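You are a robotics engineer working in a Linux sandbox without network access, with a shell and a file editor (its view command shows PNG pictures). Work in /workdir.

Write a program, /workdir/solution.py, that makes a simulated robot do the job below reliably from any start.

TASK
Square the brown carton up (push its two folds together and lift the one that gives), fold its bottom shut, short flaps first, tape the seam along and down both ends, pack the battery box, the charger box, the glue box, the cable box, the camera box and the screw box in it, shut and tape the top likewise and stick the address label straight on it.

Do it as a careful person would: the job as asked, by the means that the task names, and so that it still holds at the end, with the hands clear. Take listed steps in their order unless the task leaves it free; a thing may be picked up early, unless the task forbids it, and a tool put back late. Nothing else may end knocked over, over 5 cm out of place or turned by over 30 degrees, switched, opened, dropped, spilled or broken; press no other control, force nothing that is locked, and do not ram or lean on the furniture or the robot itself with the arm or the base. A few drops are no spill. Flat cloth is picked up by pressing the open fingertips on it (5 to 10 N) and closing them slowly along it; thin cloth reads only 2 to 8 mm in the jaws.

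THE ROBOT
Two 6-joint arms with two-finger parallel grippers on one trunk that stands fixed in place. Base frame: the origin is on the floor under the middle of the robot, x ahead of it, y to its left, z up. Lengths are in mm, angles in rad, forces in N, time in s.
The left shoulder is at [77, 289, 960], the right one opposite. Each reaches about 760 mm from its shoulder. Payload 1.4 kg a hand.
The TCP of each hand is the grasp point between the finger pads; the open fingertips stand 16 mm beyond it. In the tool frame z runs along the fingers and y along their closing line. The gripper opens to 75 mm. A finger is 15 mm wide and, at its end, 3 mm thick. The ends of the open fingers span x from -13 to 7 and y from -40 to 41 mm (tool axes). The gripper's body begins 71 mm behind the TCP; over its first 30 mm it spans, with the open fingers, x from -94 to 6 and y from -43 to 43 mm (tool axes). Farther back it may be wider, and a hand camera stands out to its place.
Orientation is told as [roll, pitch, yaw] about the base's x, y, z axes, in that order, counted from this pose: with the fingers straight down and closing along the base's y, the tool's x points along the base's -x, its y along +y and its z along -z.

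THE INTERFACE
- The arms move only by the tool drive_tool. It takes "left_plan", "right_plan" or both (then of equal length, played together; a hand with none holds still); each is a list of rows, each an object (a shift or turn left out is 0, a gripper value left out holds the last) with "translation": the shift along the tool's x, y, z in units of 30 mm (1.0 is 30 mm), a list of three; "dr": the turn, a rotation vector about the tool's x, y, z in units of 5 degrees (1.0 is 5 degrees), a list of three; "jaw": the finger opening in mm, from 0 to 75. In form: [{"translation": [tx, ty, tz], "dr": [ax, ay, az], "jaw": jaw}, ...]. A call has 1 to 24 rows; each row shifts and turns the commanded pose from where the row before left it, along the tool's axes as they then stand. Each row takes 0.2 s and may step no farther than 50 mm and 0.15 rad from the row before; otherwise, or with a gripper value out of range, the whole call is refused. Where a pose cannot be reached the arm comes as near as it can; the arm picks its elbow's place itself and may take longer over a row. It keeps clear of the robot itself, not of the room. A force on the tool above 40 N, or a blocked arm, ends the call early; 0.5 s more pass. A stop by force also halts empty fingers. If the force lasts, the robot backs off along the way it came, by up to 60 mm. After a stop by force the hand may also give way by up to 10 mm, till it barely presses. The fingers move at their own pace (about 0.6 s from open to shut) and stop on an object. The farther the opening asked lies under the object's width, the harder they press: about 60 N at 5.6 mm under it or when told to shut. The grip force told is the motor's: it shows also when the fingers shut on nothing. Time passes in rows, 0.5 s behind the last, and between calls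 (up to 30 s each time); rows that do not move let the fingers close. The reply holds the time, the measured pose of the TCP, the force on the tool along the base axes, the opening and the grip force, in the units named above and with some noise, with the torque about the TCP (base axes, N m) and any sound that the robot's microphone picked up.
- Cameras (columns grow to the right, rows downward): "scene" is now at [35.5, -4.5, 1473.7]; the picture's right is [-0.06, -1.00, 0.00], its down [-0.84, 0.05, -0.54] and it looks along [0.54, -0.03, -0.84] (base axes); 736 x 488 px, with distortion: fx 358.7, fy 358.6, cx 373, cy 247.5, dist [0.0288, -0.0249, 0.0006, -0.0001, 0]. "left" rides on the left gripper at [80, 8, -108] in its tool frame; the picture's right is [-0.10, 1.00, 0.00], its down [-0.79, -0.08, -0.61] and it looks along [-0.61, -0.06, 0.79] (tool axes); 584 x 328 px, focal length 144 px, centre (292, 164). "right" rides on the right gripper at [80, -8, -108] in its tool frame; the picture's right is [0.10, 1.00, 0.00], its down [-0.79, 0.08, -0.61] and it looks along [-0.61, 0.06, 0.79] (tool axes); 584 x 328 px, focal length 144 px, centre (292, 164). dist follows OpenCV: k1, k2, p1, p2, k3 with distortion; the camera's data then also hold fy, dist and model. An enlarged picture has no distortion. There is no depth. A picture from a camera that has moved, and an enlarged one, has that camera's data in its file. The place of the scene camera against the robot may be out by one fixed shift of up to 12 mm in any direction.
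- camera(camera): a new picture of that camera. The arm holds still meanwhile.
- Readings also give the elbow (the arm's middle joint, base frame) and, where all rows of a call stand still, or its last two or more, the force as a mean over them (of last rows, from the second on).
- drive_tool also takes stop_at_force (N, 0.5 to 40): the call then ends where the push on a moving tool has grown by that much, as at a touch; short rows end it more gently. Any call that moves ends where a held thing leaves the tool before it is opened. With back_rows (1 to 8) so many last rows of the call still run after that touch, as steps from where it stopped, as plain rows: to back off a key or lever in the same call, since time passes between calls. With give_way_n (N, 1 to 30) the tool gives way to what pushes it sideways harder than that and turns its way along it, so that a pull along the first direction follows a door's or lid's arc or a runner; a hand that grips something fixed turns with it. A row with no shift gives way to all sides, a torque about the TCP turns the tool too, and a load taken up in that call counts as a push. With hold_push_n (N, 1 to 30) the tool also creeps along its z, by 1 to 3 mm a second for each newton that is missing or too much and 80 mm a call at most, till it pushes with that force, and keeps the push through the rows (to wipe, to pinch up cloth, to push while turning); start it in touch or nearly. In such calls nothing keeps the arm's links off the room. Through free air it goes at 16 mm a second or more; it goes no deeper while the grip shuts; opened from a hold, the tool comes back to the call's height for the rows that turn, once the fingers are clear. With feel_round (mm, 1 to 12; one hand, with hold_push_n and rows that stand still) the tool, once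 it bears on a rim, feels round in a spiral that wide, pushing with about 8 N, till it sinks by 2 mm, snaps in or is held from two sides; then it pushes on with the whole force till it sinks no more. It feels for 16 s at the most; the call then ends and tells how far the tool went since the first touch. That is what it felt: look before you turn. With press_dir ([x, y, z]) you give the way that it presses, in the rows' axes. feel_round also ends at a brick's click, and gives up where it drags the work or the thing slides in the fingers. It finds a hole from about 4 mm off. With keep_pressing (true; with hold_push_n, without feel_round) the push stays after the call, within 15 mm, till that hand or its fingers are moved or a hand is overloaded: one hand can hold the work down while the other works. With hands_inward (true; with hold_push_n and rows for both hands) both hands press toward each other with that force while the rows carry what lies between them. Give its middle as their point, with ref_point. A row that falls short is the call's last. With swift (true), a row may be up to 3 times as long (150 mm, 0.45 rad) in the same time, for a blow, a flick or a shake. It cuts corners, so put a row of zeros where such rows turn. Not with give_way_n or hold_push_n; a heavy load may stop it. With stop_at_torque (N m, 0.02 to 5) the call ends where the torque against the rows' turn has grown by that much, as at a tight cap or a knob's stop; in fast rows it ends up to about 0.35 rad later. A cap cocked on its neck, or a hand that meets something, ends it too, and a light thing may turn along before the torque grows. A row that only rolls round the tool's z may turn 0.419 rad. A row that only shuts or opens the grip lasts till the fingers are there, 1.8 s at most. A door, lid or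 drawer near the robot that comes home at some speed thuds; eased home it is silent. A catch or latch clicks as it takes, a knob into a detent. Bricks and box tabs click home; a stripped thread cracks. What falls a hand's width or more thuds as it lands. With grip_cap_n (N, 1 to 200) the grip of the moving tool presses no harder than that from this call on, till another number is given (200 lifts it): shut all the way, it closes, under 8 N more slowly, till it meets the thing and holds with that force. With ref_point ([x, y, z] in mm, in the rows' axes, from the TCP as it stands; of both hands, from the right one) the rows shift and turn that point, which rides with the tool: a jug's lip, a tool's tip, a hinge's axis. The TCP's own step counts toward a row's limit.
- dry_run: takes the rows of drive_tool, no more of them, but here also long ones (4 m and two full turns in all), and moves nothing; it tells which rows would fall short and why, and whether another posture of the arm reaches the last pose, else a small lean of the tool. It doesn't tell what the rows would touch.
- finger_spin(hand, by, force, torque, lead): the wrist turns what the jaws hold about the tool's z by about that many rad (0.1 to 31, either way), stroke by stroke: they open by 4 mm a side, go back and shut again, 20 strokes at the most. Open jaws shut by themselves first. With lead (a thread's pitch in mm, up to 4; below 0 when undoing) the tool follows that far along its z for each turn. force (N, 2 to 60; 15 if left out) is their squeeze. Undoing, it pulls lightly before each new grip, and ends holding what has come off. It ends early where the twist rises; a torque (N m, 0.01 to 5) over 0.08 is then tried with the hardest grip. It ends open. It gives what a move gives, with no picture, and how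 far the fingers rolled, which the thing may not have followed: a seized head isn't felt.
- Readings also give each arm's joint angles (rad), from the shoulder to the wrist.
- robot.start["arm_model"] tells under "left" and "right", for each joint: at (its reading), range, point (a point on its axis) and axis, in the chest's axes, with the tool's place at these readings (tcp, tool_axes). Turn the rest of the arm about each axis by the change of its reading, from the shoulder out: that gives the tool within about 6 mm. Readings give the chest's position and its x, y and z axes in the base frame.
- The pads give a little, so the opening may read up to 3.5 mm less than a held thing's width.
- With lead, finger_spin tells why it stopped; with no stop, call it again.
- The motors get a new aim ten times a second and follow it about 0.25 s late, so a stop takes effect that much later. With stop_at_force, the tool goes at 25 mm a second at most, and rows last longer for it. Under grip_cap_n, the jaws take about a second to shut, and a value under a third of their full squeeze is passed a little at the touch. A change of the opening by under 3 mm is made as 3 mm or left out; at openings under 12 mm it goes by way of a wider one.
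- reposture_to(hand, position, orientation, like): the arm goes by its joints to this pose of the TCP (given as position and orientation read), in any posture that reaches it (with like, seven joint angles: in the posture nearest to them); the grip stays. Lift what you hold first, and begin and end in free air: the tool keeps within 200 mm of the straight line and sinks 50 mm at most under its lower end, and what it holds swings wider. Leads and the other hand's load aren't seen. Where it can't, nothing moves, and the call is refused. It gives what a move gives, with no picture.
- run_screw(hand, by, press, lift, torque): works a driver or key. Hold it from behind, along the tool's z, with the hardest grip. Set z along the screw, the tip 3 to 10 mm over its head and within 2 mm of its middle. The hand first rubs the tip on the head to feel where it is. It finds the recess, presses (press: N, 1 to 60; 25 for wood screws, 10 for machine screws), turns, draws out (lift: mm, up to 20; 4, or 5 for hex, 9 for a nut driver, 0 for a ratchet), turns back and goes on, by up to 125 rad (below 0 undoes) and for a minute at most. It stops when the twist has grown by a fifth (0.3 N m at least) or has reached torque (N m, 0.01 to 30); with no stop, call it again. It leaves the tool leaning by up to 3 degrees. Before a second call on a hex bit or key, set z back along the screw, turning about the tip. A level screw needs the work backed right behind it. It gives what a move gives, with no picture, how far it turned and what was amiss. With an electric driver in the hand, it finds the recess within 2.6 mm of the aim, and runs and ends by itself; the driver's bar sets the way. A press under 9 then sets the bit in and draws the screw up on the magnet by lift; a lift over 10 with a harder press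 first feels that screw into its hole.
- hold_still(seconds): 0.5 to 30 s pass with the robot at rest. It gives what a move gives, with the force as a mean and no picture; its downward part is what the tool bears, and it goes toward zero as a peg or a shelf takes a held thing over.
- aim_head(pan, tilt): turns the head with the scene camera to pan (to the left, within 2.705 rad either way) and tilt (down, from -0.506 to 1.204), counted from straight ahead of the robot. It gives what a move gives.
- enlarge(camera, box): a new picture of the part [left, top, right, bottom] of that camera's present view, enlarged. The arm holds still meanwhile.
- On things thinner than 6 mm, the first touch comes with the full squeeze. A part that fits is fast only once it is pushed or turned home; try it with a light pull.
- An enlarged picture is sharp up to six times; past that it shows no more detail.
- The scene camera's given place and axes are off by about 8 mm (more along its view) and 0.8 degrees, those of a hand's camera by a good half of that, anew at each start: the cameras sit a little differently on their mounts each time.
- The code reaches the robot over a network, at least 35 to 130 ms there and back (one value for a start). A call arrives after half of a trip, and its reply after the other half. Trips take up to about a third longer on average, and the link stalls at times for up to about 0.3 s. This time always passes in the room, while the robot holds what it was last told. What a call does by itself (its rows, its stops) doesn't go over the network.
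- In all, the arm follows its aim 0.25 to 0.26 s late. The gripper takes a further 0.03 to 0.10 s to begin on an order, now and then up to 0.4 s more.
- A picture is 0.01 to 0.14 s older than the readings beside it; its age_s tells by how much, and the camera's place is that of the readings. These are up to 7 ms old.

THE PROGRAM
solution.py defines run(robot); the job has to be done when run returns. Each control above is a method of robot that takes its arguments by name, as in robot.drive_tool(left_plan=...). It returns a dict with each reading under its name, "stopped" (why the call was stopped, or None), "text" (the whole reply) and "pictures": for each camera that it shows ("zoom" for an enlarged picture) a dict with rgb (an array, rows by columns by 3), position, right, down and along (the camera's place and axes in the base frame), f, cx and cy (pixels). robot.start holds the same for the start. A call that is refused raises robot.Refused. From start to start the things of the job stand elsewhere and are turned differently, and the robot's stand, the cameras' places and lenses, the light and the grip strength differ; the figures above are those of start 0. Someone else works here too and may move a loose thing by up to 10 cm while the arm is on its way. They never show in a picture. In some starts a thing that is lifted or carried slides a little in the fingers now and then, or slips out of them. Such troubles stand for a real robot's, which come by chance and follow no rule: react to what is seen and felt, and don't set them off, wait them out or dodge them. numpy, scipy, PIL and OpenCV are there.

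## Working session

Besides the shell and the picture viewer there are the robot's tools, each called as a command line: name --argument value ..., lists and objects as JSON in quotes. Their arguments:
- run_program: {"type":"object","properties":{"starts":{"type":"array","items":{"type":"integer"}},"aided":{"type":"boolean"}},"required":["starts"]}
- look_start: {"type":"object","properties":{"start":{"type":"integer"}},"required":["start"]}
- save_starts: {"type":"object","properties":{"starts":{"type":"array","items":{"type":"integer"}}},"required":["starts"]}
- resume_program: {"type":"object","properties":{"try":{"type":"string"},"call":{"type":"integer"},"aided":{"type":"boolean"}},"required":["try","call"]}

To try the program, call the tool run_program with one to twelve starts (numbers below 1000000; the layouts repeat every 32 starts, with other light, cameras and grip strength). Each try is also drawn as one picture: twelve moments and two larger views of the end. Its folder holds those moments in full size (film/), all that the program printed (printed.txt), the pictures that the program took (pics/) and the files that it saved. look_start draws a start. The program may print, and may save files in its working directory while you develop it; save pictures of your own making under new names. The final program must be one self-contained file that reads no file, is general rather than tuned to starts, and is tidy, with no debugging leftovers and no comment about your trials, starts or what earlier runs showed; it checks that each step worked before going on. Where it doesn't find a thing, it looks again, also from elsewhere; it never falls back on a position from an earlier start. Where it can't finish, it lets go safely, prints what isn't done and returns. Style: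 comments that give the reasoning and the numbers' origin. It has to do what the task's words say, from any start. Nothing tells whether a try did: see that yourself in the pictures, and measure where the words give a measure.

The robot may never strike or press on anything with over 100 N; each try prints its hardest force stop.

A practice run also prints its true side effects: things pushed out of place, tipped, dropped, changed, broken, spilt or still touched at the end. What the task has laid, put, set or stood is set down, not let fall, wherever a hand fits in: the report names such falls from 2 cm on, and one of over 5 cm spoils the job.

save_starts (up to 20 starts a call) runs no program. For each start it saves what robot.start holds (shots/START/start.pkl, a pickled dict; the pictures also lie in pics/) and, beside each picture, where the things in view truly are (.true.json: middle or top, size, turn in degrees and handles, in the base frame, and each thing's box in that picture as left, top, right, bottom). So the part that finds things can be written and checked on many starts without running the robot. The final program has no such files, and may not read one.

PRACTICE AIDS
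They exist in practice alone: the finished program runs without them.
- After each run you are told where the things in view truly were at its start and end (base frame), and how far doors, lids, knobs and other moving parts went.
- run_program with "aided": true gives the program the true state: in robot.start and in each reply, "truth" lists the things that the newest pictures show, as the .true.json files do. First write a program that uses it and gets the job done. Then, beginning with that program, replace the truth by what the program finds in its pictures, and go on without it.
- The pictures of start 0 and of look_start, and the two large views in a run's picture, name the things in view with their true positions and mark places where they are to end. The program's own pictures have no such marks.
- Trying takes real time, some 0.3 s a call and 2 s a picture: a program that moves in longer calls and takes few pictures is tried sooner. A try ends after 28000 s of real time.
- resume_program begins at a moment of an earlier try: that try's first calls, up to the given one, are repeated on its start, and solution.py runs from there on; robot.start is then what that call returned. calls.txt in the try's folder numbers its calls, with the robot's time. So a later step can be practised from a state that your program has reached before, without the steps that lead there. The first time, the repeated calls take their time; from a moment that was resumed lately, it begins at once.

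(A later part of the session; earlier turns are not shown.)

```bash
cd /workdir && cat src/see.py src/find.py src/poses.py
```

```text
# ---------------------------------------------------------------- seeing

# Share of red and of blue in each material, after dividing by the table's grey; that takes out the
# camera's colour cast and the light. The white things are told by their brightness instead.
TINTS = {"card": (0.29, -0.29), "battery": (-0.19, -0.08), "glue": (0.03, 0.23), "cable": (-0.33, 0.39),
         "camera": (0.68, -0.37), "screw": (0.43, -0.58), "red": (0.72, -0.39), "tape": (0.5, -0.46)}

# How large the unknown errors may be (mm, degrees). The scene camera: shift and turn. An arm: the zeros
# of its joints and a shift. A hand's camera: shift and turn on its mount.
ERRORS = {"scene": vec(12, 12, 12, 0.8, 0.8, 0.8),
          **{hand: vec(0.4, 0.4, 0.7, 2.5, 1.3, 2, 10, 4, 3) for hand in HANDS},
          **{hand + " camera": vec(3, 3, 7, 0.3, 0.3, 0.3) for hand in HANDS}}


def moved(pose, error):
    """A pose shifted and turned along its own axes."""
    return pose[0] + pose[1] @ error[:3], pose[1] @ from_rotvec(np.radians(error[3:]))


def gun_in_hand(slip):
    """The gun's pose in the tool frame, after it has slipped so much from the taping grip."""
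    return compose(moved((np.zeros(3), np.eye(3)), slip), inverse(TAPE_GRIP))


def lookup(image, pixels):
    """The image between its pixels (whose middles lie at half numbers); NaN outside."""
    flat = (pixels.reshape(-1, pixels.shape[-2], 2) - 0.5).astype(np.float32)
    found = cv2.remap(image, flat[..., 0], flat[..., 1], cv2.INTER_LINEAR, borderValue=(np.nan,) * 4)
    return found.reshape(pixels.shape[:-1] + image.shape[2:])


class View:
    """One picture, and where things fall in it. world holds the states of things and the errors."""

    def __init__(self, picture, camera, reading):
        self.name, self.rgb = camera, picture["rgb"].astype(np.float32)
        self.pose = np.array(picture["position"]), np.column_stack([picture[k] for k in ("right", "down", "along")])
        self.focal, self.centre = vec(picture["f"], picture.get("fy", picture["f"])), vec(picture["cx"], picture["cy"])
        self.dist = picture.get("dist", np.zeros(5))
        self.q = {hand: read_joints(reading, hand) for hand in HANDS}
        if camera in HANDS:
            p, R = read_pose(reading, camera)
            self.mount = R.T @ (self.pose[0] - p), R.T @ self.pose[1]

    def camera(self, world):
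        if self.name not in HANDS:
            return moved(self.pose, world["scene"])
        return moved(compose(self.tool(self.name, world), self.mount), world[self.name + " camera"])

    def tool(self, hand, world):
        p, R = pose_for(hand, self.q[hand] + np.radians(world[hand][:6]))
        return p + world[hand][6:], R

    def shape(self, name, world):
        if name == "fingers":
            return finger_shape(self.tool(self.name, world))
        if name == "slip":
            return gun_shape(compose(self.tool("right", world), gun_in_hand(world["slip"])))
        return shape_of(name, *world[name])

    def pixels(self, points, world):
        """NaN for points behind the lens."""
        p, axes = self.camera(world)
        seen = (points - p) @ axes
        flat = seen[..., :2] / np.where(seen[..., 2:] > 15, seen[..., 2:], np.nan)
        k1, k2, p1, p2, k3 = self.dist
        r2 = np.minimum((flat ** 2).sum(-1, keepdims=True), 2.0)
        skew = 2 * (flat @ vec(p2, p1))[..., None] * flat + r2 * vec(p2, p1)
        return (flat * (1 + r2 * (k1 + r2 * (k2 + r2 * k3))) + skew) * self.focal + self.centre

    def table_grey(self, world):
        """The commonest colour among the nearly neutral ones where the table must be."""
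        spots = np.array([[(x, y, TABLE) for x in range(360, 700, 8)] for y in range(-560, 320, 8)])
        colours = lookup(self.rgb, np.nan_to_num(self.pixels(spots, world), nan=-9)).reshape(-1, 3)
        colours = colours[np.ptp(colours, axis=1) < 0.25 * colours.mean(1)]
        grey = np.median(colours, axis=0)
        return np.median(colours[np.abs(colours / grey - 1).max(1) < 0.3], axis=0)

    def balance(self, grey):
        relative = cv2.GaussianBlur(self.rgb, (0, 0), 0.6) / grey.astype(np.float32)
        self.light = relative.mean(2)
        self.tint = (relative[..., ::2] - self.light[..., None]) / (self.light[..., None] + 0.02)
        self.matches = {}

    def hide(self, balls, world):
        """Leave out what these balls cover."""
        p, axes = self.camera(world)
        radii = (balls[:, 3] + 8) * self.focal[0] / ((balls[:, :3] - p) @ axes[:, 2])
        cover = np.zeros(self.light.shape, np.uint8)
        for middle, radius in zip(self.pixels(balls[:, :3], world), radii):
            if np.all(np.abs(middle) < 5000):
                cv2.circle(cover, tuple(map(int, middle)), int(radius), 1, -1)
        self.light[cover > 0] = self.tint[cover > 0] = np.nan

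    def match(self, material):
        """1 where the picture has that material's colour, 0 on the table; NaN on the black gripper."""
        if material not in self.matches:
            if material == "red":
                # Red and blue together are short of green: that tells the gun's hub from its orange roll.
                like = np.clip((self.tint.sum(2) - 0.07) / 0.2, 0, 1) * (self.tint[..., 0] > 0.2)
            elif material in TINTS:
                tint = np.float32(TINTS[material])
                like = np.clip(1 - np.linalg.norm(self.tint - tint, axis=2) / np.linalg.norm(tint), 0, 0.8) / 0.8
                like[self.light < 0.27] = np.nan
            elif material == "black":
                like = np.clip((0.85 - self.light) / 0.5, 0, 1)
            else:
                # White is about 1.6 times as bright as what lies round it, in a shadow too.
                like = np.log(np.clip(self.light, 0.5, 2)) / math.log(1.6)
            self.matches[material] = like.astype(np.float32)
        return self.matches[material]

    def likeliest(self, material):
        """Its match, but only where no material of a truly different colour fits better."""
        if material == "white":
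            return np.clip((self.light - 1.1) / 0.45, 0, 1) * (np.linalg.norm(self.tint, axis=2) < 0.2)
        off = {other: np.linalg.norm(self.tint - np.float32(tint), axis=2) for other, tint in TINTS.items()}
        return np.nan_to_num(self.match(material)) * (off[material] < np.min(list(off.values()), axis=0) + 0.04)

    def outline(self, shape, world):
        """Points on the silhouette of a shape made of convex parts: their weights on the shape's corners,
        their pixels, the outward normals and the part that each belongs to."""
        corners = self.pixels(np.vstack([points for _, points in shape]), world)
        cover, rows, first = np.zeros(self.rgb.shape[:2], np.uint8), [], 0
        materials = [material for material, _ in shape]
        for part, (material, points) in enumerate(shape):
            own = corners[first:first + len(points)]
            if np.all(np.abs(own) < 5000):
                hull = first + cv2.convexHull(own.astype(np.float32), returnPoints=False)[:, 0]
                cv2.fillConvexPoly(cover, np.round((corners[hull] - 0.5) * 16).astype(np.int32), 1 + materials.index(material), shift=4)
                for a, b in zip(hull, np.roll(hull, -1)):
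                    step = corners[b] - corners[a]
                    count = min(int(np.linalg.norm(step) / 3), 24)
                    rows += [(a, b, (k + 0.5) / count, *unit(vec(step[1], -step[0])), part) for k in range(count)]
            first += len(points)
        rows = np.array(rows).reshape(-1, 6)
        mix = np.eye(first)[rows[:, 0].astype(int)] * (1 - rows[:, 2:3]) + np.eye(first)[rows[:, 1].astype(int)] * rows[:, 2:3]
        at, normal = self.pixels(mix @ np.vstack([points for _, points in shape]), world), rows[:, 3:5]
        part = rows[:, 5].astype(int)
        outside = lookup(cover.astype(np.float32), (at + 2.5 * normal)[None])[0] if len(rows) else np.zeros(0)
        free = np.abs(outside - [1 + materials.index(materials[k]) for k in part]) > 0.9
        return mix[free], at[free], normal[free], part[free]

    def contrast(self, shape, part, at, normal):
        """How much more like its part's material the picture is just inside each point than just outside."""
        found = np.full(at.shape[:-1], np.nan, np.float32)
        for material in {material for material, _ in shape}:
            own = np.array([shape[k][0] == material for k in part], bool)
            if own.any():
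                image, here, across = self.match(material), at[:, own], normal[own]
                found[:, own] = sum(lookup(image, here - d * across) - lookup(image, here + d * across) for d in (0.7, 1.8)) / 2
        return found

    def edges(self, shape, world, play):
        """Where the silhouette truly is: shifted as a whole by up to play mm, then point by point across.
        Gives the corner weights, normals and pixels of the points found, and how many could be expected."""
        mix, at, normal, part = self.outline(shape, world)
        if len(at) < 8:
            return mix[:0], normal[:0], at[:0], len(at)
        p, axes = self.camera(world)
        reach_px = min(play * self.focal[0] / max((shape[0][1].mean(0) - p) @ axes[:, 2], 60), 90)
        if reach_px > 4:
            steps = np.linspace(-reach_px, reach_px, 2 * int(reach_px / 2) + 1)
            shifts, few = np.array(list(itertools.product(steps, steps))), slice(None, None, 1 + len(at) // 120)
            score = np.nan_to_num(self.contrast(shape, part[few], at[few] + shifts[:, None], normal[few])).mean(1)
            at = at + shifts[np.argmax(score * (1 - 0.15 * np.linalg.norm(shifts, axis=1) / reach_px))]
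        across = np.arange(-1, 1.01, 1 / 12) * np.clip(reach_px / 2, 3, 12)
        strength = self.contrast(shape, part, at + across[:, None, None] * normal, normal)
        lit, strength = np.isfinite(strength[len(across) // 2]), np.nan_to_num(strength)
        best = strength.argmax(0)
        peak = np.maximum(strength - 0.6 * strength.max(0), 0) * (np.abs(across[:, None] - across[best]) < 2.5)
        good = (strength.max(0) > 0.3) & (best > 0) & (best < len(across) - 1)
        offset = (across @ peak)[good] / peak.sum(0)[good]
        return mix[good], normal[good], at[good] + offset[:, None] * normal[good], max(np.sum(lit | good), len(at) / 3)


def fit(world, views, names, free, plays):
    """Adjust the free entries of world, each within about the given spreads, till the named shapes' silhouettes
    lie on the pictures' edges; once for each of the narrowing plays. Gives the share of the outline in view that
    was found."""
    spread = np.concatenate([np.pad(free[key], (0, len(world[key]) - len(free[key]))) for key in free])
    expected = np.concatenate([world[key] * (key not in ERRORS) for key in free])
    state = np.concatenate([world[key] for key in free])
    cuts, loose = np.cumsum([len(world[key]) for key in free])[:-1], np.flatnonzero(spread)

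    def shapes(view, world):
        return [view.shape(name, world) for name in names if name != "fingers" or view.name in HANDS]

    def misses(state):
        trial = {**world, **dict(zip(free, np.split(state, cuts)))}
        corners = [np.vstack([points for _, points in sum(shapes(view, trial), [])]) for view in views]
        return np.concatenate([((view.pixels(mix @ own, trial) - at) * normal).sum(1)
                               for view, own, (mix, normal, at) in zip(views, corners, targets)])

    for play in plays:
        found = [[view.edges(shape, world, play) for shape in shapes(view, world)] for view in views]
        targets = [(block_diag(*[f[0] for f in row]), *(np.vstack([f[k] for f in row]) for k in (1, 2))) for row in found]
        if sum(len(at) for _, _, at in targets) < 8:
            return 0.0
        for _ in range(3):
            miss = np.nan_to_num(misses(state), nan=99.0)
            slopes = np.nan_to_num([(misses(state + np.eye(len(state))[k] * 0.01) - miss) * 100 * spread[k] for k in loose]).T
            # Neighbouring points err together, so each counts as if it were 3 px unsure; outliers fade out.
            weight = 1 / (1 + (miss / max(0.7, 2 * np.median(np.abs(miss)))) ** 2) / 3 ** 2
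            slopes = np.where(miss[:, None] == 99.0, 0, slopes)
            pull = slopes.T @ (weight * miss) + (state - expected)[loose] / spread[loose]
            state[loose] -= spread[loose] * np.linalg.solve(slopes.T @ (weight[:, None] * slopes) + np.eye(len(loose)), pull)
        world.update(zip(free, np.split(state.copy(), cuts)))
    return float(np.sum(np.abs(miss) < 2) / sum(f[3] for row in found for f in row))


# ---------------------------------------------------------------- finding things that may be anywhere

CELL = 3.0
# The table is 700 deep; its last part lies in the wall's shadow and holds nothing.
TABLE_USED = 620.0
GRID = np.stack(np.meshgrid(np.arange(120, 1100, CELL), np.arange(-1000, 650, CELL), 0.0, indexing="ij"), -1)[:, :, 0]


def from_above(view, world, image, height):
    """The image as it would look from straight above, if all in it lay at this height."""
    return np.nan_to_num(lookup(image.astype(np.float32), view.pixels(GRID + height * Z, world)))


def paint(canvas, corners, grow=0):
    """Fill the convex hull of corners (column, row), grown by so many cells."""
    hull = cv2.convexHull(np.round(corners).astype(np.int32))
    cv2.fillConvexPoly(canvas, hull, 1)
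    if grow:
        cv2.polylines(canvas, [hull], True, 1, 2 * grow)


def patches(mask, least):
    """The cells of each patch of at least so many square mm, the largest first."""
    count, number, stats, _ = cv2.connectedComponentsWithStats(mask.astype(np.uint8))
    areas = stats[:, cv2.CC_STAT_AREA] * CELL ** 2
    return [GRID[number == k][:, :2] for k in sorted(range(1, count), key=lambda k: -areas[k]) if areas[k] > least]


def find_table(view, world):
    """Near right and far left corner. The table stands square to the robot and is bluer than floor and wall."""
    warmth = cv2.GaussianBlur(view.tint[..., 0] - view.tint[..., 1], (0, 0), 1)
    mask = from_above(view, world, (warmth < 0.045) & (view.light > 0.6), TABLE) > 0.5
    found = patches(cv2.morphologyEx(mask.astype(np.uint8), cv2.MORPH_OPEN, np.ones((11, 11))), 250 ** 2)
    if not found:
        raise Failed("the table is not in sight")
    x, y = np.vstack(found).T
    near = np.percentile([x[y == line].min() for line in np.unique(y)], 30)
    spans = np.array([(y[x == line].min(), y[x == line].max()) for line in np.unique(x)])
    return np.array([(near, np.percentile(spans[:, 0], 30)), (near + TABLE_USED, np.percentile(spans[:, 1], 60))])


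def find_board(view, world):
    """Middle (x, y) and yaw of the instruction board's foot: the longest side of the white patch that faces the robot."""
    on_it = np.all((GRID[..., :2] > world["table"][0]) & (GRID[..., :2] < world["table"][1]), axis=2)
    white = on_it & (from_above(view, world, view.likeliest("white"), TABLE) > 0.4)
    found = patches(cv2.morphologyEx(white.astype(np.uint8), cv2.MORPH_CLOSE, np.ones((4, 4))), 130 ** 2)
    if not found:
        raise Failed("the instruction board is not in sight")
    hull = cv2.approxPolyDP(cv2.convexHull(found[0].astype(np.float32)), 8, True)[:, 0].astype(float)
    a, b = max(zip(hull, np.roll(hull, -1, 0)), key=lambda side: side[0][1] - side[1][1])
    return vec(*(a + b) / 2, heading(a - b) - 90)


def search(view, world, name, known):
    """Slide and turn a thing's shape over the table to where its colours fill it and end at its outline; what
    the known things cover is left out. Gives that place and a score of at most 1."""
    def shape(yaw):
        return shape_of(name, 0, 0, yaw, *world[name][3:])

    covered = np.zeros(view.light.shape, np.uint8)
    for _, points in sum((view.shape(other, world) for other in known), []):
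        corners = view.pixels(points, world)
        if np.all(np.abs(corners) < 5000):
            paint(covered, corners, 1)
    parts = shape(0)
    maps = {material: from_above(view, world, view.likeliest(material) * (1 - covered), points[:, 2].mean()) for material, points in parts}
    half = int(max(np.linalg.norm(points[:, :2], axis=1).max() for _, points in parts) / CELL) + 6
    allowed = np.all((GRID[..., :2] > world["table"][0]) & (GRID[..., :2] < world["table"][1]), axis=2)
    best = (None, -1.0)
    for yaw in range(-90, 270 if name == "gun" else 90, 5 if name == "carton" else 10):
        score = 0
        for material, image in maps.items():
            inner, outer = np.zeros((2, 2 * half + 1, 2 * half + 1), np.float32)
            for points in (points for kind, points in shape(yaw) if kind == material):
                paint(inner, points[:, 1::-1] / CELL + half)
                paint(outer, points[:, 1::-1] / CELL + half, 5)
            rim = outer - inner
            score = score + cv2.filter2D(image, -1, inner / inner.sum() - 0.8 * rim / rim.sum()) * allowed / len(maps)
        if score.max() > best[1]:
            best = vec(*GRID[np.unravel_index(score.argmax(), score.shape)][:2], yaw), float(score.max())
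    return best


# ---------------------------------------------------------------- the hands' poses at the carton

def ledge_pose(place, ahead, height):
    """The left fingertip's corner at the near edge of the flat carton, leant so far that the rising flap misses
    it; leant more to the right where the carton is hard to reach."""
    return tip_at(local(place, ahead, -16, height), leaning(place[2], 34, -np.clip(25 - (place[1] + 150) / 4, 25, 45), 90), TIP_CORNER)


def lifting_pose(place, angle, table=TABLE + 2.5):
    """The right fingers as a wedge under the right fold; as that rises they move to the face of its wall."""
    R = leaning(place[2], 10, 40)
    at_fold = local(place, -35, -HALF_LONG - 172 * cos(angle), table + 2 + 172 * sin(angle)) + R[:, 2] * min(4 + angle, 25)
    on_wall = local(place, -20, -HALF_LONG - 150 * cos(angle) - 8 * sin(angle), table + 2 + 150 * sin(angle) - 8 * cos(angle))
    return tip_at(at_fold + (on_wall - at_fold) * np.clip((angle - 60) / 30, 0, 1), R)


def poke_pose(hand, stop, lean, off=0.0):
    """A shut fingertip on an end wall. A stop is the point between the fingertips, the carton's yaw and how far it
    has been tipped; the lean is forward and inward."""
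    (point, yaw, tipped), side = stop, SIDE[hand]
    return tip_at(point + turn(Z, yaw) @ Y * side * (HALF_LONG + 3 + off), leaning(yaw, lean[0] - tipped, -lean[1] * side))


def short_flap_pose(hand, place, top, angle, off=3.0):
    """A fingertip outside a short flap. Past 100 degrees it moves toward the crease and stands more upright,
    to stay clear of the end wall."""
    side, past = SIDE[hand], max(angle - 100, 0)
    arm = 68 - 0.3 * past
    point = local(place, 0, side * (HALF_LONG + 1 - arm * sin(angle) + off * cos(angle)), top - 4 + arm * cos(angle) + off * sin(angle))
    return tip_at(point, leaning(place[2], 5, -side * (28 - 0.3 * past), 90 * side))


def long_flap_pose(hand, place, top, angle, off=3.0):
    """The left fingertip outside the near long flap, the right one outside the far flap, leant as its reach needs."""
    side, arm = SIDE[hand], 70 - 0.2 * max(angle - 50, 0)
    point = local(place, -side * (HALF_WIDE + 2 - arm * sin(angle) + off * cos(angle)), 5 * side - 5, top - 1 + arm * cos(angle) + off * sin(angle))
    forward = 10 if hand == "left" else np.clip(6 + (math.hypot(place[0] + 25, place[1] + 280) - 450) / 2.5, 6, 24)
    return tip_at(point, leaning(place[2], forward, -48 * side, 90 * side))


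def straddle_pose(place, top, above):
    """The open left fingers astride the seam, one on each long flap. They stand as upright as the arm's reach
    allows: so they can press hardest."""
    lean = max(25 + (math.hypot(place[0] - 60, place[1] - 300) - 550) / 5, 21) + above / 6
    return tip_at(local(place, 0, 45, top + 1 + above), leaning(place[2], 0, -lean, 90), TIP_CORNER)


def pin_pose(place, top, above):
    """The left fingertip on the far flap, beside the roller's track."""
    return tip_at(local(place, 66, 30, top + above), leaning(place[2] - 142, 52, 0, -90))


def peering_pose(place, top):
    """The right hand beside the far right end wall, which the scene camera cannot see."""
    return tip_at(local(place, 30, -210, top), leaning(place[2], 60, 0))


def taping_pose(place, held, along, height, pitch, aside=0.0):
    """The right hand level, across the seam, with the gun's head down and pitched toward the way it goes. The
    place given is the roller's; held is the gun's pose in the tool frame."""
    gun = tip_at(local(place, aside, along, height), leaning(place[2], 90, 0, pitch) @ TAPE_GRIP[1].T, ROLLER)
    return compose(gun, inverse(held))


def gun_balls(held):
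    balls = np.array([(*ROLL, 56), (*ROLLER, 14), (*(ROLL + ROLLER) / 2, 30), (-110, HANDLE_Y, 0, 17), (-142, HANDLE_Y, 0, 17)])
    return np.column_stack([balls[:, :3] @ held[1].T + held[0], balls[:, 3]])


def box_balls(name, held):
    length, width, height = BOXES[name]
    points = np.array([(x * (length - height) / 2, y * (width - height) / 2, height / 2) for x in (-1, 0, 1) for y in (-1, 1)])
    return np.column_stack([points @ held[1].T + held[0], np.full(6, height / 2)])


def hand_for(name):
    return "right" if name == "gun" else "left"


def frame_of(name, state):
    return on_table(state, GUN_HEIGHT if name == "gun" else TABLE)


def grasps_for(name, upright=False):
    """Tool poses in a thing's own frame, the plainest first. For packing only nearly upright ones will do; they hold
    a box 18 mm off its middle, so that the hand's bulk and its camera both fit between the carton's ends."""
    if name == "gun":
        return [TAPE_GRIP] + [(CARRY_GRIP[0], leaning(0, forward, 0)) for forward in (0, 15, 30, 40) if not upright]
    length, _, height = BOXES[name]
    leans = [(10, 0)] if upright else [(f * s, side) for side in (0, 9, -9) for f in range(0, 51, 10) for s in (1, -1)]
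    yaws = (0, 180) if upright or length > 60 else (0, 180, 90, 270)
    return [tip_at(turn(Z, yaw) @ vec(18 * upright, 0, max(height - 15, 5 + 10 * abs(sin(forward)))), leaning(yaw, forward, side))
            for forward, side in leans for yaw in yaws]


def width_in(name, grasp):
    """How wide the thing is between the fingers."""
    return 21.0 if name == "gun" else BOXES[name][1 if abs(grasp[1][1, 1]) > 0.7 else 0]


# Where each box goes: how far ahead of the carton's middle, on which other box, and how far the hand leans for it
# to get its bulk past the wall. The ends stay free for the short flaps to swing in.
LANES = {"battery": (-3, (), 0), "charger": (54, (), 22), "glue": (-55, (), -14),
         "cable": (-3, ("battery",), 0), "camera": (50, ("charger",), 18), "screw": (-3, ("battery", "cable"), 0)}


def packing_pose(place, name, grasp):
    """The left hand lengthwise in the carton, camera to the left: only so does it fit in."""
    ahead, under, lean = LANES[name]
    height = TABLE + 2 * CARD + sum(BOXES[other][2] for other in under) + BOXES[name][1] / 2 * abs(sin(lean))
    K = turn(Z, place[2]) @ turn(Y, -lean) @ turn(Z, 90 if grasp[1][0, 0] > 0 else -90)
    return compose((local(place, ahead, 0, height), K), grasp)


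def entry_pose(place, lean):
    """A held box just over the open top flaps."""
    return tip_at(local(place, 0, -12, MIDDLE[3] + HALF_HIGH + FLAP + 42), leaning(place[2], lean * 2 / 3, -lean, 90))


def label_pose(place, along, height, roll, lean=55):
    """The left fingers slanting down toward the label, one over and one under it."""
    return tip_at(local(place, along, 0, height), leaning(place[2], lean, 0, roll))


def label_spot(place):
    """On the near long flap, long side along the seam, as the board shows it."""
    return vec(*local(place, -42, 0, 0)[:2], place[2] - 90)


def dab_pose(spot, along, across, above=0.0):
    """The right fingertip on the label."""
    return tip_at(local(spot, along, across, TOP[3] + above), leaning(spot[2], -25, 25))


def poke_point(place, tipped, offset):
    """The point between the fingertips: so far from the walls' middle toward the top flaps."""
    return local(place, 0, 0, MIDDLE[tipped]) + turn(Z, place[2]) @ turn(Y, 90 * tipped) @ X * offset


def moving_way(start, end, tipped):
    """Stops that take the carton elsewhere, held over its centre of mass. On its taped bottom it is slid, as it may
    be too heavy for the fingertips; else it is lifted a little, so that no open flap catches on the table."""
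    a, b = (poke_point(place, tipped, (0, -10, 0, 18)[tipped]) for place in (start, end))
    way = [(a + (b - a) * t, start[2] + (end[2] - start[2]) * t, 0) for t in (0, 0.25, 0.5, 0.75, 1)]
    return way if tipped == 3 else [way[0], *((point + 7 * Z, yaw, 0) for point, yaw, _ in way), way[-1]]


def tipping_way(start, end, tipped):
    """Stops that turn the carton a quarter round its centre of mass, its lowest edge 20 mm over the table."""
    offset = 13 if tipped else 0
    a, b = poke_point(start, tipped, offset), poke_point(end, tipped + 1, offset)
    way = [(a, start[2], 0)]
    for angle in range(0, 91, 15):
        point = a + (b - a) * angle / 90
        point[2] = TABLE + 20 + (a[2] - TABLE) * cos(angle) + (b[2] - TABLE) * sin(angle)
        way.append((point, start[2] + (end[2] - start[2]) * angle / 90, angle))
    return way + [(b - Z, end[2], 90)]


def squeeze_for(way):
    """Newtons on each end wall: turning the carton over in the air needs more than shifting it."""
    return 10.0 if way[-1][2] else 8.0


def flat_between(a, b, t):
    """The flat carton part of the way from one place to another, turning about its own middle."""
    start, end = local(a, 0, -HALF_WIDE, 0), local(b, 0, -HALF_WIDE, 0)
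    yaw = a[2] + wrap(b[2] - a[2]) * t
    return vec(*local((*(start + (end - start) * t)[:2], yaw), 0, HALF_WIDE, 0)[:2], yaw)


def flat_footprint(place, left=HALF_LONG):
    return footprint(place, (-HALF_HIGH - FLAP, HALF_HIGH + FLAP), (-HALF_LONG - 2 * HALF_WIDE, left))
```

```bash
cd /workdir && sed -n 286,300p src/job.py; cat src/bot.py; cat src/dbg.py tmp/x_a.py
```

```text
            if not scene.locate("carton", [scene.look_closer("carton")], (8, 8, 3, 10)) or self.carton[WALLS] < 20:
                self.raise_wall(place, (30, 20, 10, 3), table, 0)
                self.expect(WALLS, 2)
                raise Failed("the right fold did not give")
            walls = 40
        else:
            walls = max(walls - 25, 20)
            scene.go("right", shifted(lifting_pose(place, walls), -K @ Y * 40), jaw=0, but=["carton"])
        # The creases spring back by a third, and less the longer they are held: so the walls go as far as they can.
        self.raise_wall(place, np.linspace(walls, 90, 6), table)
        self.raise_wall(place, (105, 120, 135, 148), table)
        arms.hold(8)
        self.raise_wall(place, (135, 120, 105, 90, 75, 60), table, 0)
        arms.shift("right", K @ vec(0, -50, 20))
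        arms.line("left", arms.goal("left"), push=0 * Z, rows=3)


class Failed(Exception):
    """A step could not be done; the text says which."""


def blend(a, b, t):
    return a[0] + (b[0] - a[0]) * t, a[1] @ from_rotvec(rotvec(a[1].T @ b[1]) * t)


def apart(a, b):
    """Distance (mm) and angle (degrees) between two poses."""
    return float(np.linalg.norm(a[0] - b[0])), math.degrees(np.linalg.norm(rotvec(a[1].T @ b[1])))


# Each joint is a spring (N m per rad) with dry friction (the lag in rad at which it starts to move).
STIFFNESS = vec(80, 80, 80, 10, 10, 10)
EMPTY = np.zeros((0, 4))
TRIM_LIMIT = vec(20, 30, 30, 60, 60, 60) / 1000


def stiction(q):
    """The shoulder's friction grows with the load, that is with how far out the wrist is."""
    out = UPPER * math.sin(q[1]) + FORE * math.sin(q[1] + q[2] - FORE_BEND)
    return vec(4.5, 3.5 + 0.029 * abs(out), 9, 10, 9, 8) / 1000


class Arm:
    """One arm's wanted pose, and the command that makes the soft joints arrive there."""

    def __init__(self, hand, reply):
        self.hand = hand
        self.push = np.zeros(3)
        self.load = (0.0, np.zeros(3))
        self.point, self.carried = TIP, EMPTY
        self.zero, self.base = np.zeros(6), np.zeros(3)
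        self.longest_lead = 78.0
        self.restart(reply)

    def place(self, q):
        """Where the tool truly is at these joint readings."""
        p, R = pose_for(self.hand, q + self.zero)
        return p + self.base, R

    def joints(self, p, R):
        """The joint readings at which the tool truly has this pose."""
        q = joints_for(self.hand, p - self.base, R)
        return None if q is None else q - self.zero

    def calibrate(self, error):
        self.zero, self.base = np.radians(error[:6]), error[6:].copy()
        self.goal = self.place(self.q)

    def restart(self, reply):
        self.sent = read_pose(reply, self.hand)
        self.q = read_joints(reply, self.hand)
        self.goal = self.place(self.q)
        self.drag, self.trim, self.push = np.zeros(6), np.zeros((2, 6)), np.zeros(3)

    def lever(self, q, point):
        """Joint torques per newton along x, y and z at this point of the tool frame."""
        J = jacobian(self.hand, q)
        return J[:3].T + np.cross(J[3:].T, pose_for(self.hand, q)[1] @ point / 1000)

    def bend(self, q, push):
        """How far each joint's spring is wound up by the load and by a push at the working point. The robot takes an
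        arm for blocked that stays 0.25 rad or 100 mm behind its command, so the push is kept a good way below that."""
        wound = self.lever(q, self.load[1])[:, 2] * self.load[0] / STIFFNESS if self.load[0] else np.zeros(6)
        if np.any(push):
            pushing = self.lever(q, self.point) @ push / STIFFNESS
            wound += pushing / max(1, np.abs(pushing).max() / 0.18, apart(pose_for(self.hand, q), pose_for(self.hand, q + pushing))[0] / self.longest_lead)
        return wound

    def lead(self):
        """How far each joint's command runs ahead for friction; trim corrects it for either way."""
        return self.drag * stiction(self.q) + (self.trim[0] * (1 - self.drag) + self.trim[1] * (1 + self.drag)) / 2

    def command(self, pose, push):
        q = self.joints(*pose)
        if q is None:
            raise Failed(f"the {self.hand} hand cannot reach {np.round(pose[0])}")
        self.drag = np.clip(self.drag + (q - self.q) / 0.003, -1, 1)
        self.goal, self.q, self.push = pose, q, push
        return pose_for(self.hand, np.clip(q + self.lead() + self.bend(q, push), LOW + 0.004, HIGH - 0.004))


class Arms:
    """Both arms, driven through absolute poses (position, orientation matrix) in the base frame."""

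    def __init__(self, robot):
        self.robot = robot
        self.reply = robot.start
        self.arm = {h: Arm(h, robot.start) for h in HANDS}

    def start_afresh(self):
        """The rows count from the commanded pose, which a stop leaves only roughly known. A move by the joints to
        where the hand is (a little off, if that is too near the robot's stand) makes it known again."""
        for hand, arm in self.arm.items():
            p, R = read_pose(self.reply, hand)
            for away in (0, 15, 40):
                with contextlib.suppress(self.robot.Refused):
                    self.reply = self.robot.reposture_to(hand=hand, position=(p + away * unit(X + Z)).tolist(),
                                                         orientation=self.reply[hand + "_orientation"], like=self.reply[hand + "_joint angles"])
                    p = p + away * unit(X + Z)
                    break
            arm.restart(self.reply)
            arm.sent = p, R

    def pose(self, hand):
        return self.arm[hand].place(read_joints(self.reply, hand))

    def reach(self, hand, pose):
        return slack(self.arm[hand].joints(*pose))

    def goal(self, hand):
        return self.arm[hand].goal

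    def width(self, hand):
        return float(self.reply[hand + "_width"])

    def lag(self, hand):
        """How far the working point is short of its goal."""
        return self.spot(hand, self.goal(hand)) - self.spot(hand)

    def play(self, paths, jaw=None, push=None, **options):
        """One pose a row for each hand, while the push (N) ramps to the given one."""
        count = len(next(iter(paths.values())))
        ramps = {h: (self.arm[h].push, np.array((push or {}).get(h, self.arm[h].push), float)) for h in paths}
        commands = [{h: self.arm[h].sent for h in paths}]
        for i in range(count):
            a = commands[-1]
            b = {h: self.arm[h].command(paths[h][i], f0 + (f1 - f0) * (i + 1) / count) for h, (f0, f1) in ramps.items()}
            # A row may be 50 mm and 8.6 degrees at most.
            n = max(1, *(math.ceil(max(d / 48, t / 8.4)) for d, t in (apart(a[h], b[h]) for h in paths)))
            commands += [{h: blend(a[h], b[h], (k + 1) / n) for h in paths} for k in range(n)]
        for first in range(0, len(commands) - 1, 24):
            self.send(commands[first:first + 25], jaw or {}, options)

    def send(self, commands, jaw, options):
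        """One call, from the first of these commands through the others."""
        plans = {}
        for hand in commands[0]:
            steps = [compose(inverse(a[hand]), b[hand]) for a, b in zip(commands, commands[1:])]
            plans[hand + "_plan"] = [{"translation": (p / 30).tolist(), "dr": (np.degrees(rotvec(R)) / 5).tolist()} for p, R in steps]
            if hand in jaw:
                plans[hand + "_plan"][0]["jaw"] = float(jaw[hand])
            self.arm[hand].sent = commands[-1][hand]
        self.reply = self.robot.drive_tool(**plans, **options)
        trouble = self.reply["stopped"] or " ".join(str(value) for key, value in self.reply.items() if "out of reach" in key)
        if trouble:
            for hand in commands[0]:
                if "blocked" in trouble and hand in trouble:
                    self.arm[hand].longest_lead -= 5
            self.start_afresh()
            raise Failed(f"a move was cut short ({trouble})")

    def follow(self, ways, step=30.0, swing=7.0, rows=1, **options):
        """Go straight from pose to pose, at most step mm and swing degrees a row; hands keep in step."""
        paths = {h: [] for h in ways}
        last = {h: self.goal(h) for h in ways}
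        for i in range(len(next(iter(ways.values())))):
            n = max(rows, *(math.ceil(max(d / step, t / swing) - 1e-6) for d, t in (apart(last[h], w[i]) for h, w in ways.items())))
            for h, w in ways.items():
                paths[h] += [blend(last[h], w[i], (k + 1) / n) for k in range(n)]
                last[h] = w[i]
        self.play(paths, **options)

    def line(self, hand, pose, jaw=None, push=None, **options):
        self.follow({hand: [pose]}, jaw=None if jaw is None else {hand: jaw},
                    push=None if push is None else {hand: push}, **options)

    def together(self, pose_of, push_of=None, **options):
        """Both hands go straight to their poses; pose and push are functions of the hand."""
        self.follow(both(lambda hand: [pose_of(hand)]), push=push_of and both(push_of), **options)

    def shift(self, hand, by, **options):
        self.line(hand, shifted(self.goal(hand), by), **options)

    def arc(self, hand, stops, pace=1.0):
        """The poses, a row apart, as the joints turn evenly from one of these joint readings to the next."""
        path = []
        for a, b in zip(stops, stops[1:]):
            for n in itertools.count(max(1, int(np.abs(b - a).max() / 0.15))):
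                leg = [self.arm[hand].place(a + (b - a) * k / n) for k in range(n + 1)]
                if all(d < 38 * pace and t < 7.2 * pace for d, t in map(apart, leg, leg[1:])):
                    break
            path += leg[1:]
        return path

    def settle(self, *hands, within=1.5, tries=4):
        """In free air: lead each joint on by what it still lacks."""
        for _ in range(tries):
            off = [h for h in hands if np.any(np.array(apart(self.pose(h), self.goal(h))) > (within, max(0.6, within / 2)))]
            if not off:
                return
            for hand in off:
                arm = self.arm[hand]
                lack = arm.q - read_joints(self.reply, hand)
                lack[np.abs(lack) < (0.0015, 0.0015, 0.0015, 0.003, 0.003, 0.005)] = 0
                arm.trim = np.clip(arm.trim + lack * np.array([arm.drag < -0.9, arm.drag > 0.9]), -TRIM_LIMIT, TRIM_LIMIT)
                arm.drag = np.where(lack != 0, np.sign(lack), arm.drag)
            self.play({h: [self.goal(h)] for h in off})

    def spot(self, hand, pose=None):
        """Where the working point (fingertip, roller) is, now or at the given pose."""
        p, R = pose or self.pose(hand)
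        return p + R @ self.arm[hand].point

    def bear(self, hand, pose, push, **options):
        """Press down on something. The goal then goes to the height at which the hand has come to rest, so that it
        presses with just that push."""
        self.line(hand, pose, push=push, **options)
        for _ in range(2):
            self.shift(hand, -np.clip(self.lag(hand)[2], -8, 8) * Z, rows=2)

    def hold(self, seconds):
        self.reply = self.robot.hold_still(seconds=seconds)

    def grip(self, hand, jaw, **options):
        self.play({hand: [self.goal(hand)]}, jaw={hand: jaw}, **options)
        return self.width(hand)


# ======== development logging (never part of the final file)
import copy, pickle, time, traceback
np.set_printoptions(precision=1, suppress=True, linewidth=250)
LOGF = open('log.txt', 'w'); REC = {'views': {}, 'fits': [], 'states': []}; TRUTH = {}; NOW = {'n': 0, 't': 0, 'depth': 0}
def log(*a):
    print(f"[{NOW['n']:3d} {NOW['t']:4.0f}]" + ' ' * NOW['depth'], *a, file=LOGF, flush=True)
class Spy:
    def __init__(s, robot): s._r = robot; s.start = robot.start; s.Refused = robot.Refused
    def __getattr__(s, name):
        f = getattr(s._r, name)
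        def g(**k):
            r = f(**k); NOW['n'] += 1; NOW['t'] = r.get('t', NOW['t'])
            for t in r.get('truth', []): TRUTH[t['name'].replace('brown carton ', '')] = dict(t, n=NOW['n'])
            return r
        return g
def true_of(name):
    if name == 'carton':
        s = ''
        if 'inside' in TRUTH: s += f"inside {TRUTH['inside'].get('top')} {TRUTH['inside'].get('yaw')} "
        for k, t in TRUTH.items():
            if 'now' in t and t['n'] == NOW['n'] and k != 'back wall': s += ''.join(w[0] for w in k.replace(' flap', '').split()) + f"={t['now']:.0f} "
        return s
    t = TRUTH.get({'gun': 'red tape gun', 'slip': 'red tape gun', 'label': 'address label'}.get(name, name + ' box'))
    return t and f"{t.get('centre')} {t.get('yaw')} tilt {t.get('tilt')} @{t['n']}"
_look = Scene.look
def look(self, camera, box=None):
    v = _look(self, camera, box); v.n = NOW['n']
    REC['views'][v.n] = {k: x for k, x in vars(v).items() if k not in ('rgb', 'light', 'tint', 'matches')}; REC['grey'] = self.grey
    return v
Scene.look = look
_fit = fit
def fit(world, views, names, free, plays):
    before = copy.deepcopy(world); t0 = time.process_time(); share = _fit(world, views, names, free, plays)
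    REC['fits'].append((NOW['n'], before, [v.n for v in views], names, free, plays, share, copy.deepcopy(world)))
    if len(names) == 1: log(f'FIT {names[0]} {share:.2f}', [v.n for v in views], world[names[0]], '| true', true_of(names[0]))
    else: log(f'FIT {share:.2f} cpu {time.process_time() - t0:.1f}', {k: world[k] for k in free if k in ERRORS})
    return share
WATCH = []
def true_roller(arms):
    g = TRUTH['red tape gun']; p, R = arms.pose('right'); c = np.array(g['centre']); d = unit(c - g['handles'][0]); z = -R[:, 2]; z = unit(z - d * (z @ d))
    gx = from_rotvec(-z * math.atan2(18, 93.5)) @ d
    return c + 141.5 * gx - 50.5 * np.cross(z, gx), gx
def watch_carton(arms): return '| ' + true_of('carton')
def watch_roller(arms):
    t = TRUTH['inside']; K = turn(Z, wrap(t['yaw'], 180) + 90); p, gx = true_roller(arms); g = K.T @ gx
    return f"| roller {np.round(K.T @ (p - t['top'])).astype(int)} g{math.degrees(math.atan2(g[1], -g[2])):.0f} skew{math.degrees(g[0]):.0f} in {t['top']} {t['yaw']}"
def force_of(arms, h):
    a = arms.arm[h]; q = read_joints(arms.reply, h); c = joints_for(h, *a.sent)
    if c is None: return np.zeros(3)
    w = 1 / (stiction(q) * STIFFNESS); tau = (c - q - a.bend(q, 0 * Z)) * STIFFNESS
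    return np.linalg.lstsq(a.lever(q, a.point) * w[:, None], tau * w, rcond=None)[0]
def lead_of(arms, h, sent):
    q = joints_for(h, *sent); d = apart(sent, read_pose(arms.reply, h))[0]
    j = 0 if q is None else np.abs(q - read_joints(arms.reply, h)).max()
    return f' LEAD{d:.0f}/{j:.2f}' if (d > 78 or j > 0.19) and np.any(arms.arm[h].push) else ''
_send = Arms.send
def send(self, commands, jaw, options):
    try: _send(self, commands, jaw, options)
    finally:
        r = self.reply
        log(f'm{len(commands) - 1}', *(f"{h[0]}:{np.round(self.spot(h)).astype(int)} lag{np.round(self.lag(h)).astype(int)} P{np.round(self.arm[h].push).astype(int)} w{self.width(h):.0f}{lead_of(self, h, commands[-1][h])}" for h in commands[0]),
            r['stopped'] or '', *(v for k, v in r.items() if 'sound' in k or 'heard' in k or 'reach' in k), *(w(self) for w in WATCH))
Arms.send = send
def traced(name, f):
    def g(self, *a, **k):
        log('>', name, *(x for x in a if isinstance(x, (str, int)) or (isinstance(x, np.ndarray) and x.size < 5))); NOW['depth'] += 1
        try: return f(self, *a, **k)
        except Exception as e:
            log('EXC', name, repr(e)); raise
        finally: NOW['depth'] -= 1
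    return g
for _n in ('look_round make_room take put park slide_flat hold_ledge square_once carry draw_in fold_short_flaps crease_long_flaps see_gun_in_hand shut_long_flaps lay_tape tape pack '
           'take_label stick_label return_gun back_off').split():
    if hasattr(Job, _n): setattr(Job, _n, traced(_n, getattr(Job, _n)))
STOP_AFTER = None
_attempt = Job.attempt
def attempt(self, name, step):
    log('=====', name)
    REC['states'].append((NOW['n'], name, pickle.dumps((self.world, {h: vars(a) for h, a in self.arms.arm.items()}, self.scene.on_table, self.scene.feeder, self.scene.grey,
                                                        self.held, self.packed, self.gun_home, self.plan and {k: v for k, v in vars(self.plan).items() if k != 'scene'}))))
    try: ok = _attempt(self, name, step)
    except Exception:
        log(traceback.format_exc()); print(traceback.format_exc()[-700:]); ok = False
    if name == 'look round' and ok:
        REC['world'] = copy.deepcopy(self.world); p = self.plan
        log('PLAN', p.tipping, p.taping, p.packing, p.squaring, 'table', self.world['table'].ravel(), 'board', self.world['board'])
        for k in ('carton', 'gun', 'label', *BOXES): log(k, self.world[k][:3], true_of(k))
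    pickle.dump(REC, open('rec.pkl', 'wb'))
    return ok and name != STOP_AFTER
Job.attempt = attempt
OLDS = None
_steps = Job.steps
def steps(self):
    s = _steps(self)
    if not OLDS: return s
    OLD = min(OLDS, key=lambda o: abs(o[0] - self.robot.start['t']))
    import base64
    world, arm, self.scene.on_table, self.scene.feeder, self.scene.grey, self.held, self.packed, self.gun_home, plan = pickle.loads(base64.b64decode(OLD[2]))
    self.world.update(world); self.plan = Plan.__new__(Plan); vars(self.plan).update(plan, scene=self.scene)
    for h in HANDS:
        vars(self.arms.arm[h]).update(arm[h]); log(h, 'off', apart(self.arms.pose(h), self.arms.goal(h)))
    self.scene.aim(*HEAD[0])
    return s[[name for name, _ in s].index(OLD[1]):]
Job.steps = steps
_run = run
def run(robot):
    _run(Spy(robot))
_sg=Job.see_gun_in_hand
def see_gun_in_hand(self):
    r=_sg(self);self.scene.look('scene');WATCH[:]=[watch_roller];return r
Job.see_gun_in_hand=see_gun_in_hand
_put=Job.put
def put(self,*a):
    WATCH[:]=[];_put(self,*a)
Job.put=put
_tp=Scene.sees_tape
def sees_tape(self,top):
    r=_tp(self,top);log('TAPE',r,np.round(self.dbg*100));return r
Scene.sees_tape=sees_tape
_fs=Job.fold
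def fold(self,*a):
    _fs(self,*a);log('FOLDED',true_of('carton'))
Job.fold=fold
```

```bash
cd /workdir && cat tmp/x_w.py; sed -n 268,288p src/job.py; cat tmp/st.py; cat src/core.py | sed -n 1,60p
```

```text
def square_up(self):
    arms, scene = self.arms, self.scene
    res = {}
    for rep in range(5):
      for var in ((-129, -126, 1), (-128, -122, 0)):
        log('VAR', var)
        try:
            self.lay_ready()
            arms.arm["left"].point = TIP_CORNER
            scene.go("left", ledge_pose(self.carton, -150, TABLE + 30), jaw=0, but=["carton"])
            scene.locate("carton", [scene.look("left")], (4, 4, 1), play=10); scene.look('scene')
            place, K = self.carton[:3], turn(Z, self.carton[2]); p0 = vec(*TRUTH['inside']['top'])
            arms.line("left", ledge_pose(place, -150, TABLE + 10), step=10)
            arms.settle("left")
            arms.line("left", ledge_pose(place, -150, TABLE - 5), step=4)
            table = arms.spot("left")[2]
            arms.line("left", ledge_pose(place, -150, table - 3), push=K @ LEDGE_PUSH, rows=4); pressed = arms.spot("left")[2]
            arms.line("left", ledge_pose(place, -150, table), push=0 * Z, rows=3)
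            for ahead in (-146, var[0]):
                arms.line("left", ledge_pose(place, ahead, table + 6), step=4)
                arms.settle("left", within=1, tries=3)
            arms.line("left", ledge_pose(place, var[1], table + var[2]), step=2)
            arms.line("left", arms.goal("left"), push=K @ LEDGE_PUSH, rows=4)
            up = arms.spot("left")[2] - pressed; p1 = vec(*TRUTH['inside']['top'])
            place = np.r_[local(place, 4, 0, 0)[:2], place[2]]
            beside = shifted(lifting_pose(place, 0), -K @ Y * 17)
            scene.go("right", shifted(beside, 30 * Z), jaw=0, but=["carton"])
            arms.line("right", shifted(beside, 10 * Z), step=10)
            arms.settle("right", within=2, tries=2)
            arms.line("right", shifted(beside, -3 * Z), push=-3 * Z, step=4)
            table = arms.spot("right")[2]
            arms.line("right", tip_at(local(place, -35, -286, table), beside[1]), push=K @ vec(0, 4, -3), step=1.5)
            self.raise_wall(place, (3, 6, 10), table, 3)
            res.setdefault(var, []).append(f"up{up:.1f} dx{(p1-p0)[0]:.0f} dy{TRUTH['inside']['top'][1] - p1[1]:.0f} lw{TRUTH['left wall']['now']:.0f}")
            arms.line('right', shifted(lifting_pose(place, 0), -6 * Y + 2 * Z), push=0 * Z, step=5)
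            arms.line('right', shifted(beside, 14 * Z), step=8)
        except Failed as e:
            res.setdefault(var, []).append(str(e)[:70])
        self.back_off()
    for k, v in res.items(): print(k, v)
Job.square_up = square_up
STOP_AFTER = 'square the carton up'
Job.return_gun = lambda self: None
_run2 = run
def run(robot):
    import builtins
    p = builtins.print
    globals()['print'] = lambda *a, **k: None if str(a[0]).startswith('Not done') else p(*a, **k)
    _run2(robot)
        self.arms.follow({"right": [lifting_pose(place, angle, table) for angle in angles]}, push={"right": push}, step=6)

    def square_once(self):
        arms, scene, table = self.arms, self.scene, TABLE + 2.5
        self.hold_ledge()
        place, walls, K = self.carton[:3], self.carton[WALLS], turn(Z, self.carton[2])
        if walls < 25:
            beside = shifted(lifting_pose(place, 0), -K @ Y * 17)
            scene.go("right", shifted(beside, 30 * Z), jaw=0, but=["carton"])
            arms.line("right", shifted(beside, 10 * Z), step=10)
            arms.settle("right", within=2, tries=2)
            arms.line("right", shifted(beside, -3 * Z), push=-3 * Z, step=4)
            table = arms.spot("right")[2]
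            # Slowly, or the fingertip sticks on the table and then jumps at the card.
            arms.line("right", tip_at(local(place, -35, -286, table), beside[1]), push=K @ vec(0, 4, -3), step=1.5)
            self.raise_wall(place, (3, 6, 10), table, 3)
            self.raise_wall(place, (15, 20, 30, 40), table)
            self.expect(WALLS, 38)
            if not scene.locate("carton", [scene.look_closer("carton")], (8, 8, 3, 10)) or self.carton[WALLS] < 20:
                self.raise_wall(place, (30, 20, 10, 3), table, 0)
                self.expect(WALLS, 2)
"""exec: load(run, step[, k]) -> job with the recorded state at the start of that step"""
exec(open('/workdir/tmp/v2.py').read())
def load(run, step, k=0):
    rec=pickle.load(open(f'/workdir/runs/{run}/rec.pkl','rb'))
    class R:
        start=pickle.load(open(f'/workdir/shots/0/start.pkl','rb'))
        class Refused(Exception): pass
    job=Job(R); st=[x for x in rec['states'] if x[1]==step][k]
    world, arm, job.scene.on_table, job.scene.feeder, job.scene.grey, job.held, job.packed, job.gun_home, plan = pickle.loads(st[2])
    job.world.update(world); job.plan=Plan.__new__(Plan); vars(job.plan).update(plan or {}, scene=job.scene)
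    for h in HANDS: vars(job.arms.arm[h]).update(arm[h])
    job.rec=rec
    return job
def parts(job,hand,pose,blocks,push=(0,0,0),jaw=0):
    arm=job.arms.arm[hand];q=arm.joints(*pose)
    if slack(q)<0: return f'slack {slack(q):.2f} q {None if q is None else np.round(q,2)}'
    q2=q+arm.bend(q,vec(*push))
    return f'slack {slack(q2):.2f} stand {gap(arm_balls(hand,pose_for(hand,q2),jaw),STAND):.0f} blocks {[round(gap(arm_balls(hand,pose,jaw),[b])) for b in blocks if gap(arm_balls(hand,pose,jaw),[b])<15]}'
import contextlib
import functools
import itertools
import math

import cv2
import numpy as np
from scipy.linalg import block_diag
from scipy.spatial.transform import Rotation

TABLE = 740.0
X, Y, Z = np.eye(3)
DOWN = np.diag([-1.0, 1.0, -1.0])
LEVEL = np.column_stack([-Z, Y, X])
HANDS = ("left", "right")
SIDE = {"left": 1.0, "right": -1.0}


def vec(*a):
    return np.array(a, float)


def both(of_hand):
    return {hand: of_hand(hand) for hand in HANDS}


def unit(v):
    return np.asarray(v, float) / np.linalg.norm(v)


def sin(degrees):
    return math.sin(math.radians(degrees))


def cos(degrees):
    return math.cos(math.radians(degrees))


def heading(v):
    return math.degrees(math.atan2(v[1], v[0]))


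def turn(axis, degrees):
    return from_rotvec(axis * math.radians(degrees))


def rotvec(R):
    return Rotation.from_matrix(R).as_rotvec()


def from_rotvec(v):
    return cv2.Rodrigues(np.asarray(v, float))[0]


def leaning(yaw, forward, leftward, roll=0.0):
    """Fingers down, then leant forward and to the left of the heading yaw, then rolled about themselves."""
    return turn(Z, yaw) @ turn(Y, -forward) @ turn(X, leftward) @ DOWN @ turn(Z, roll)


def compose(pose, inner):
```

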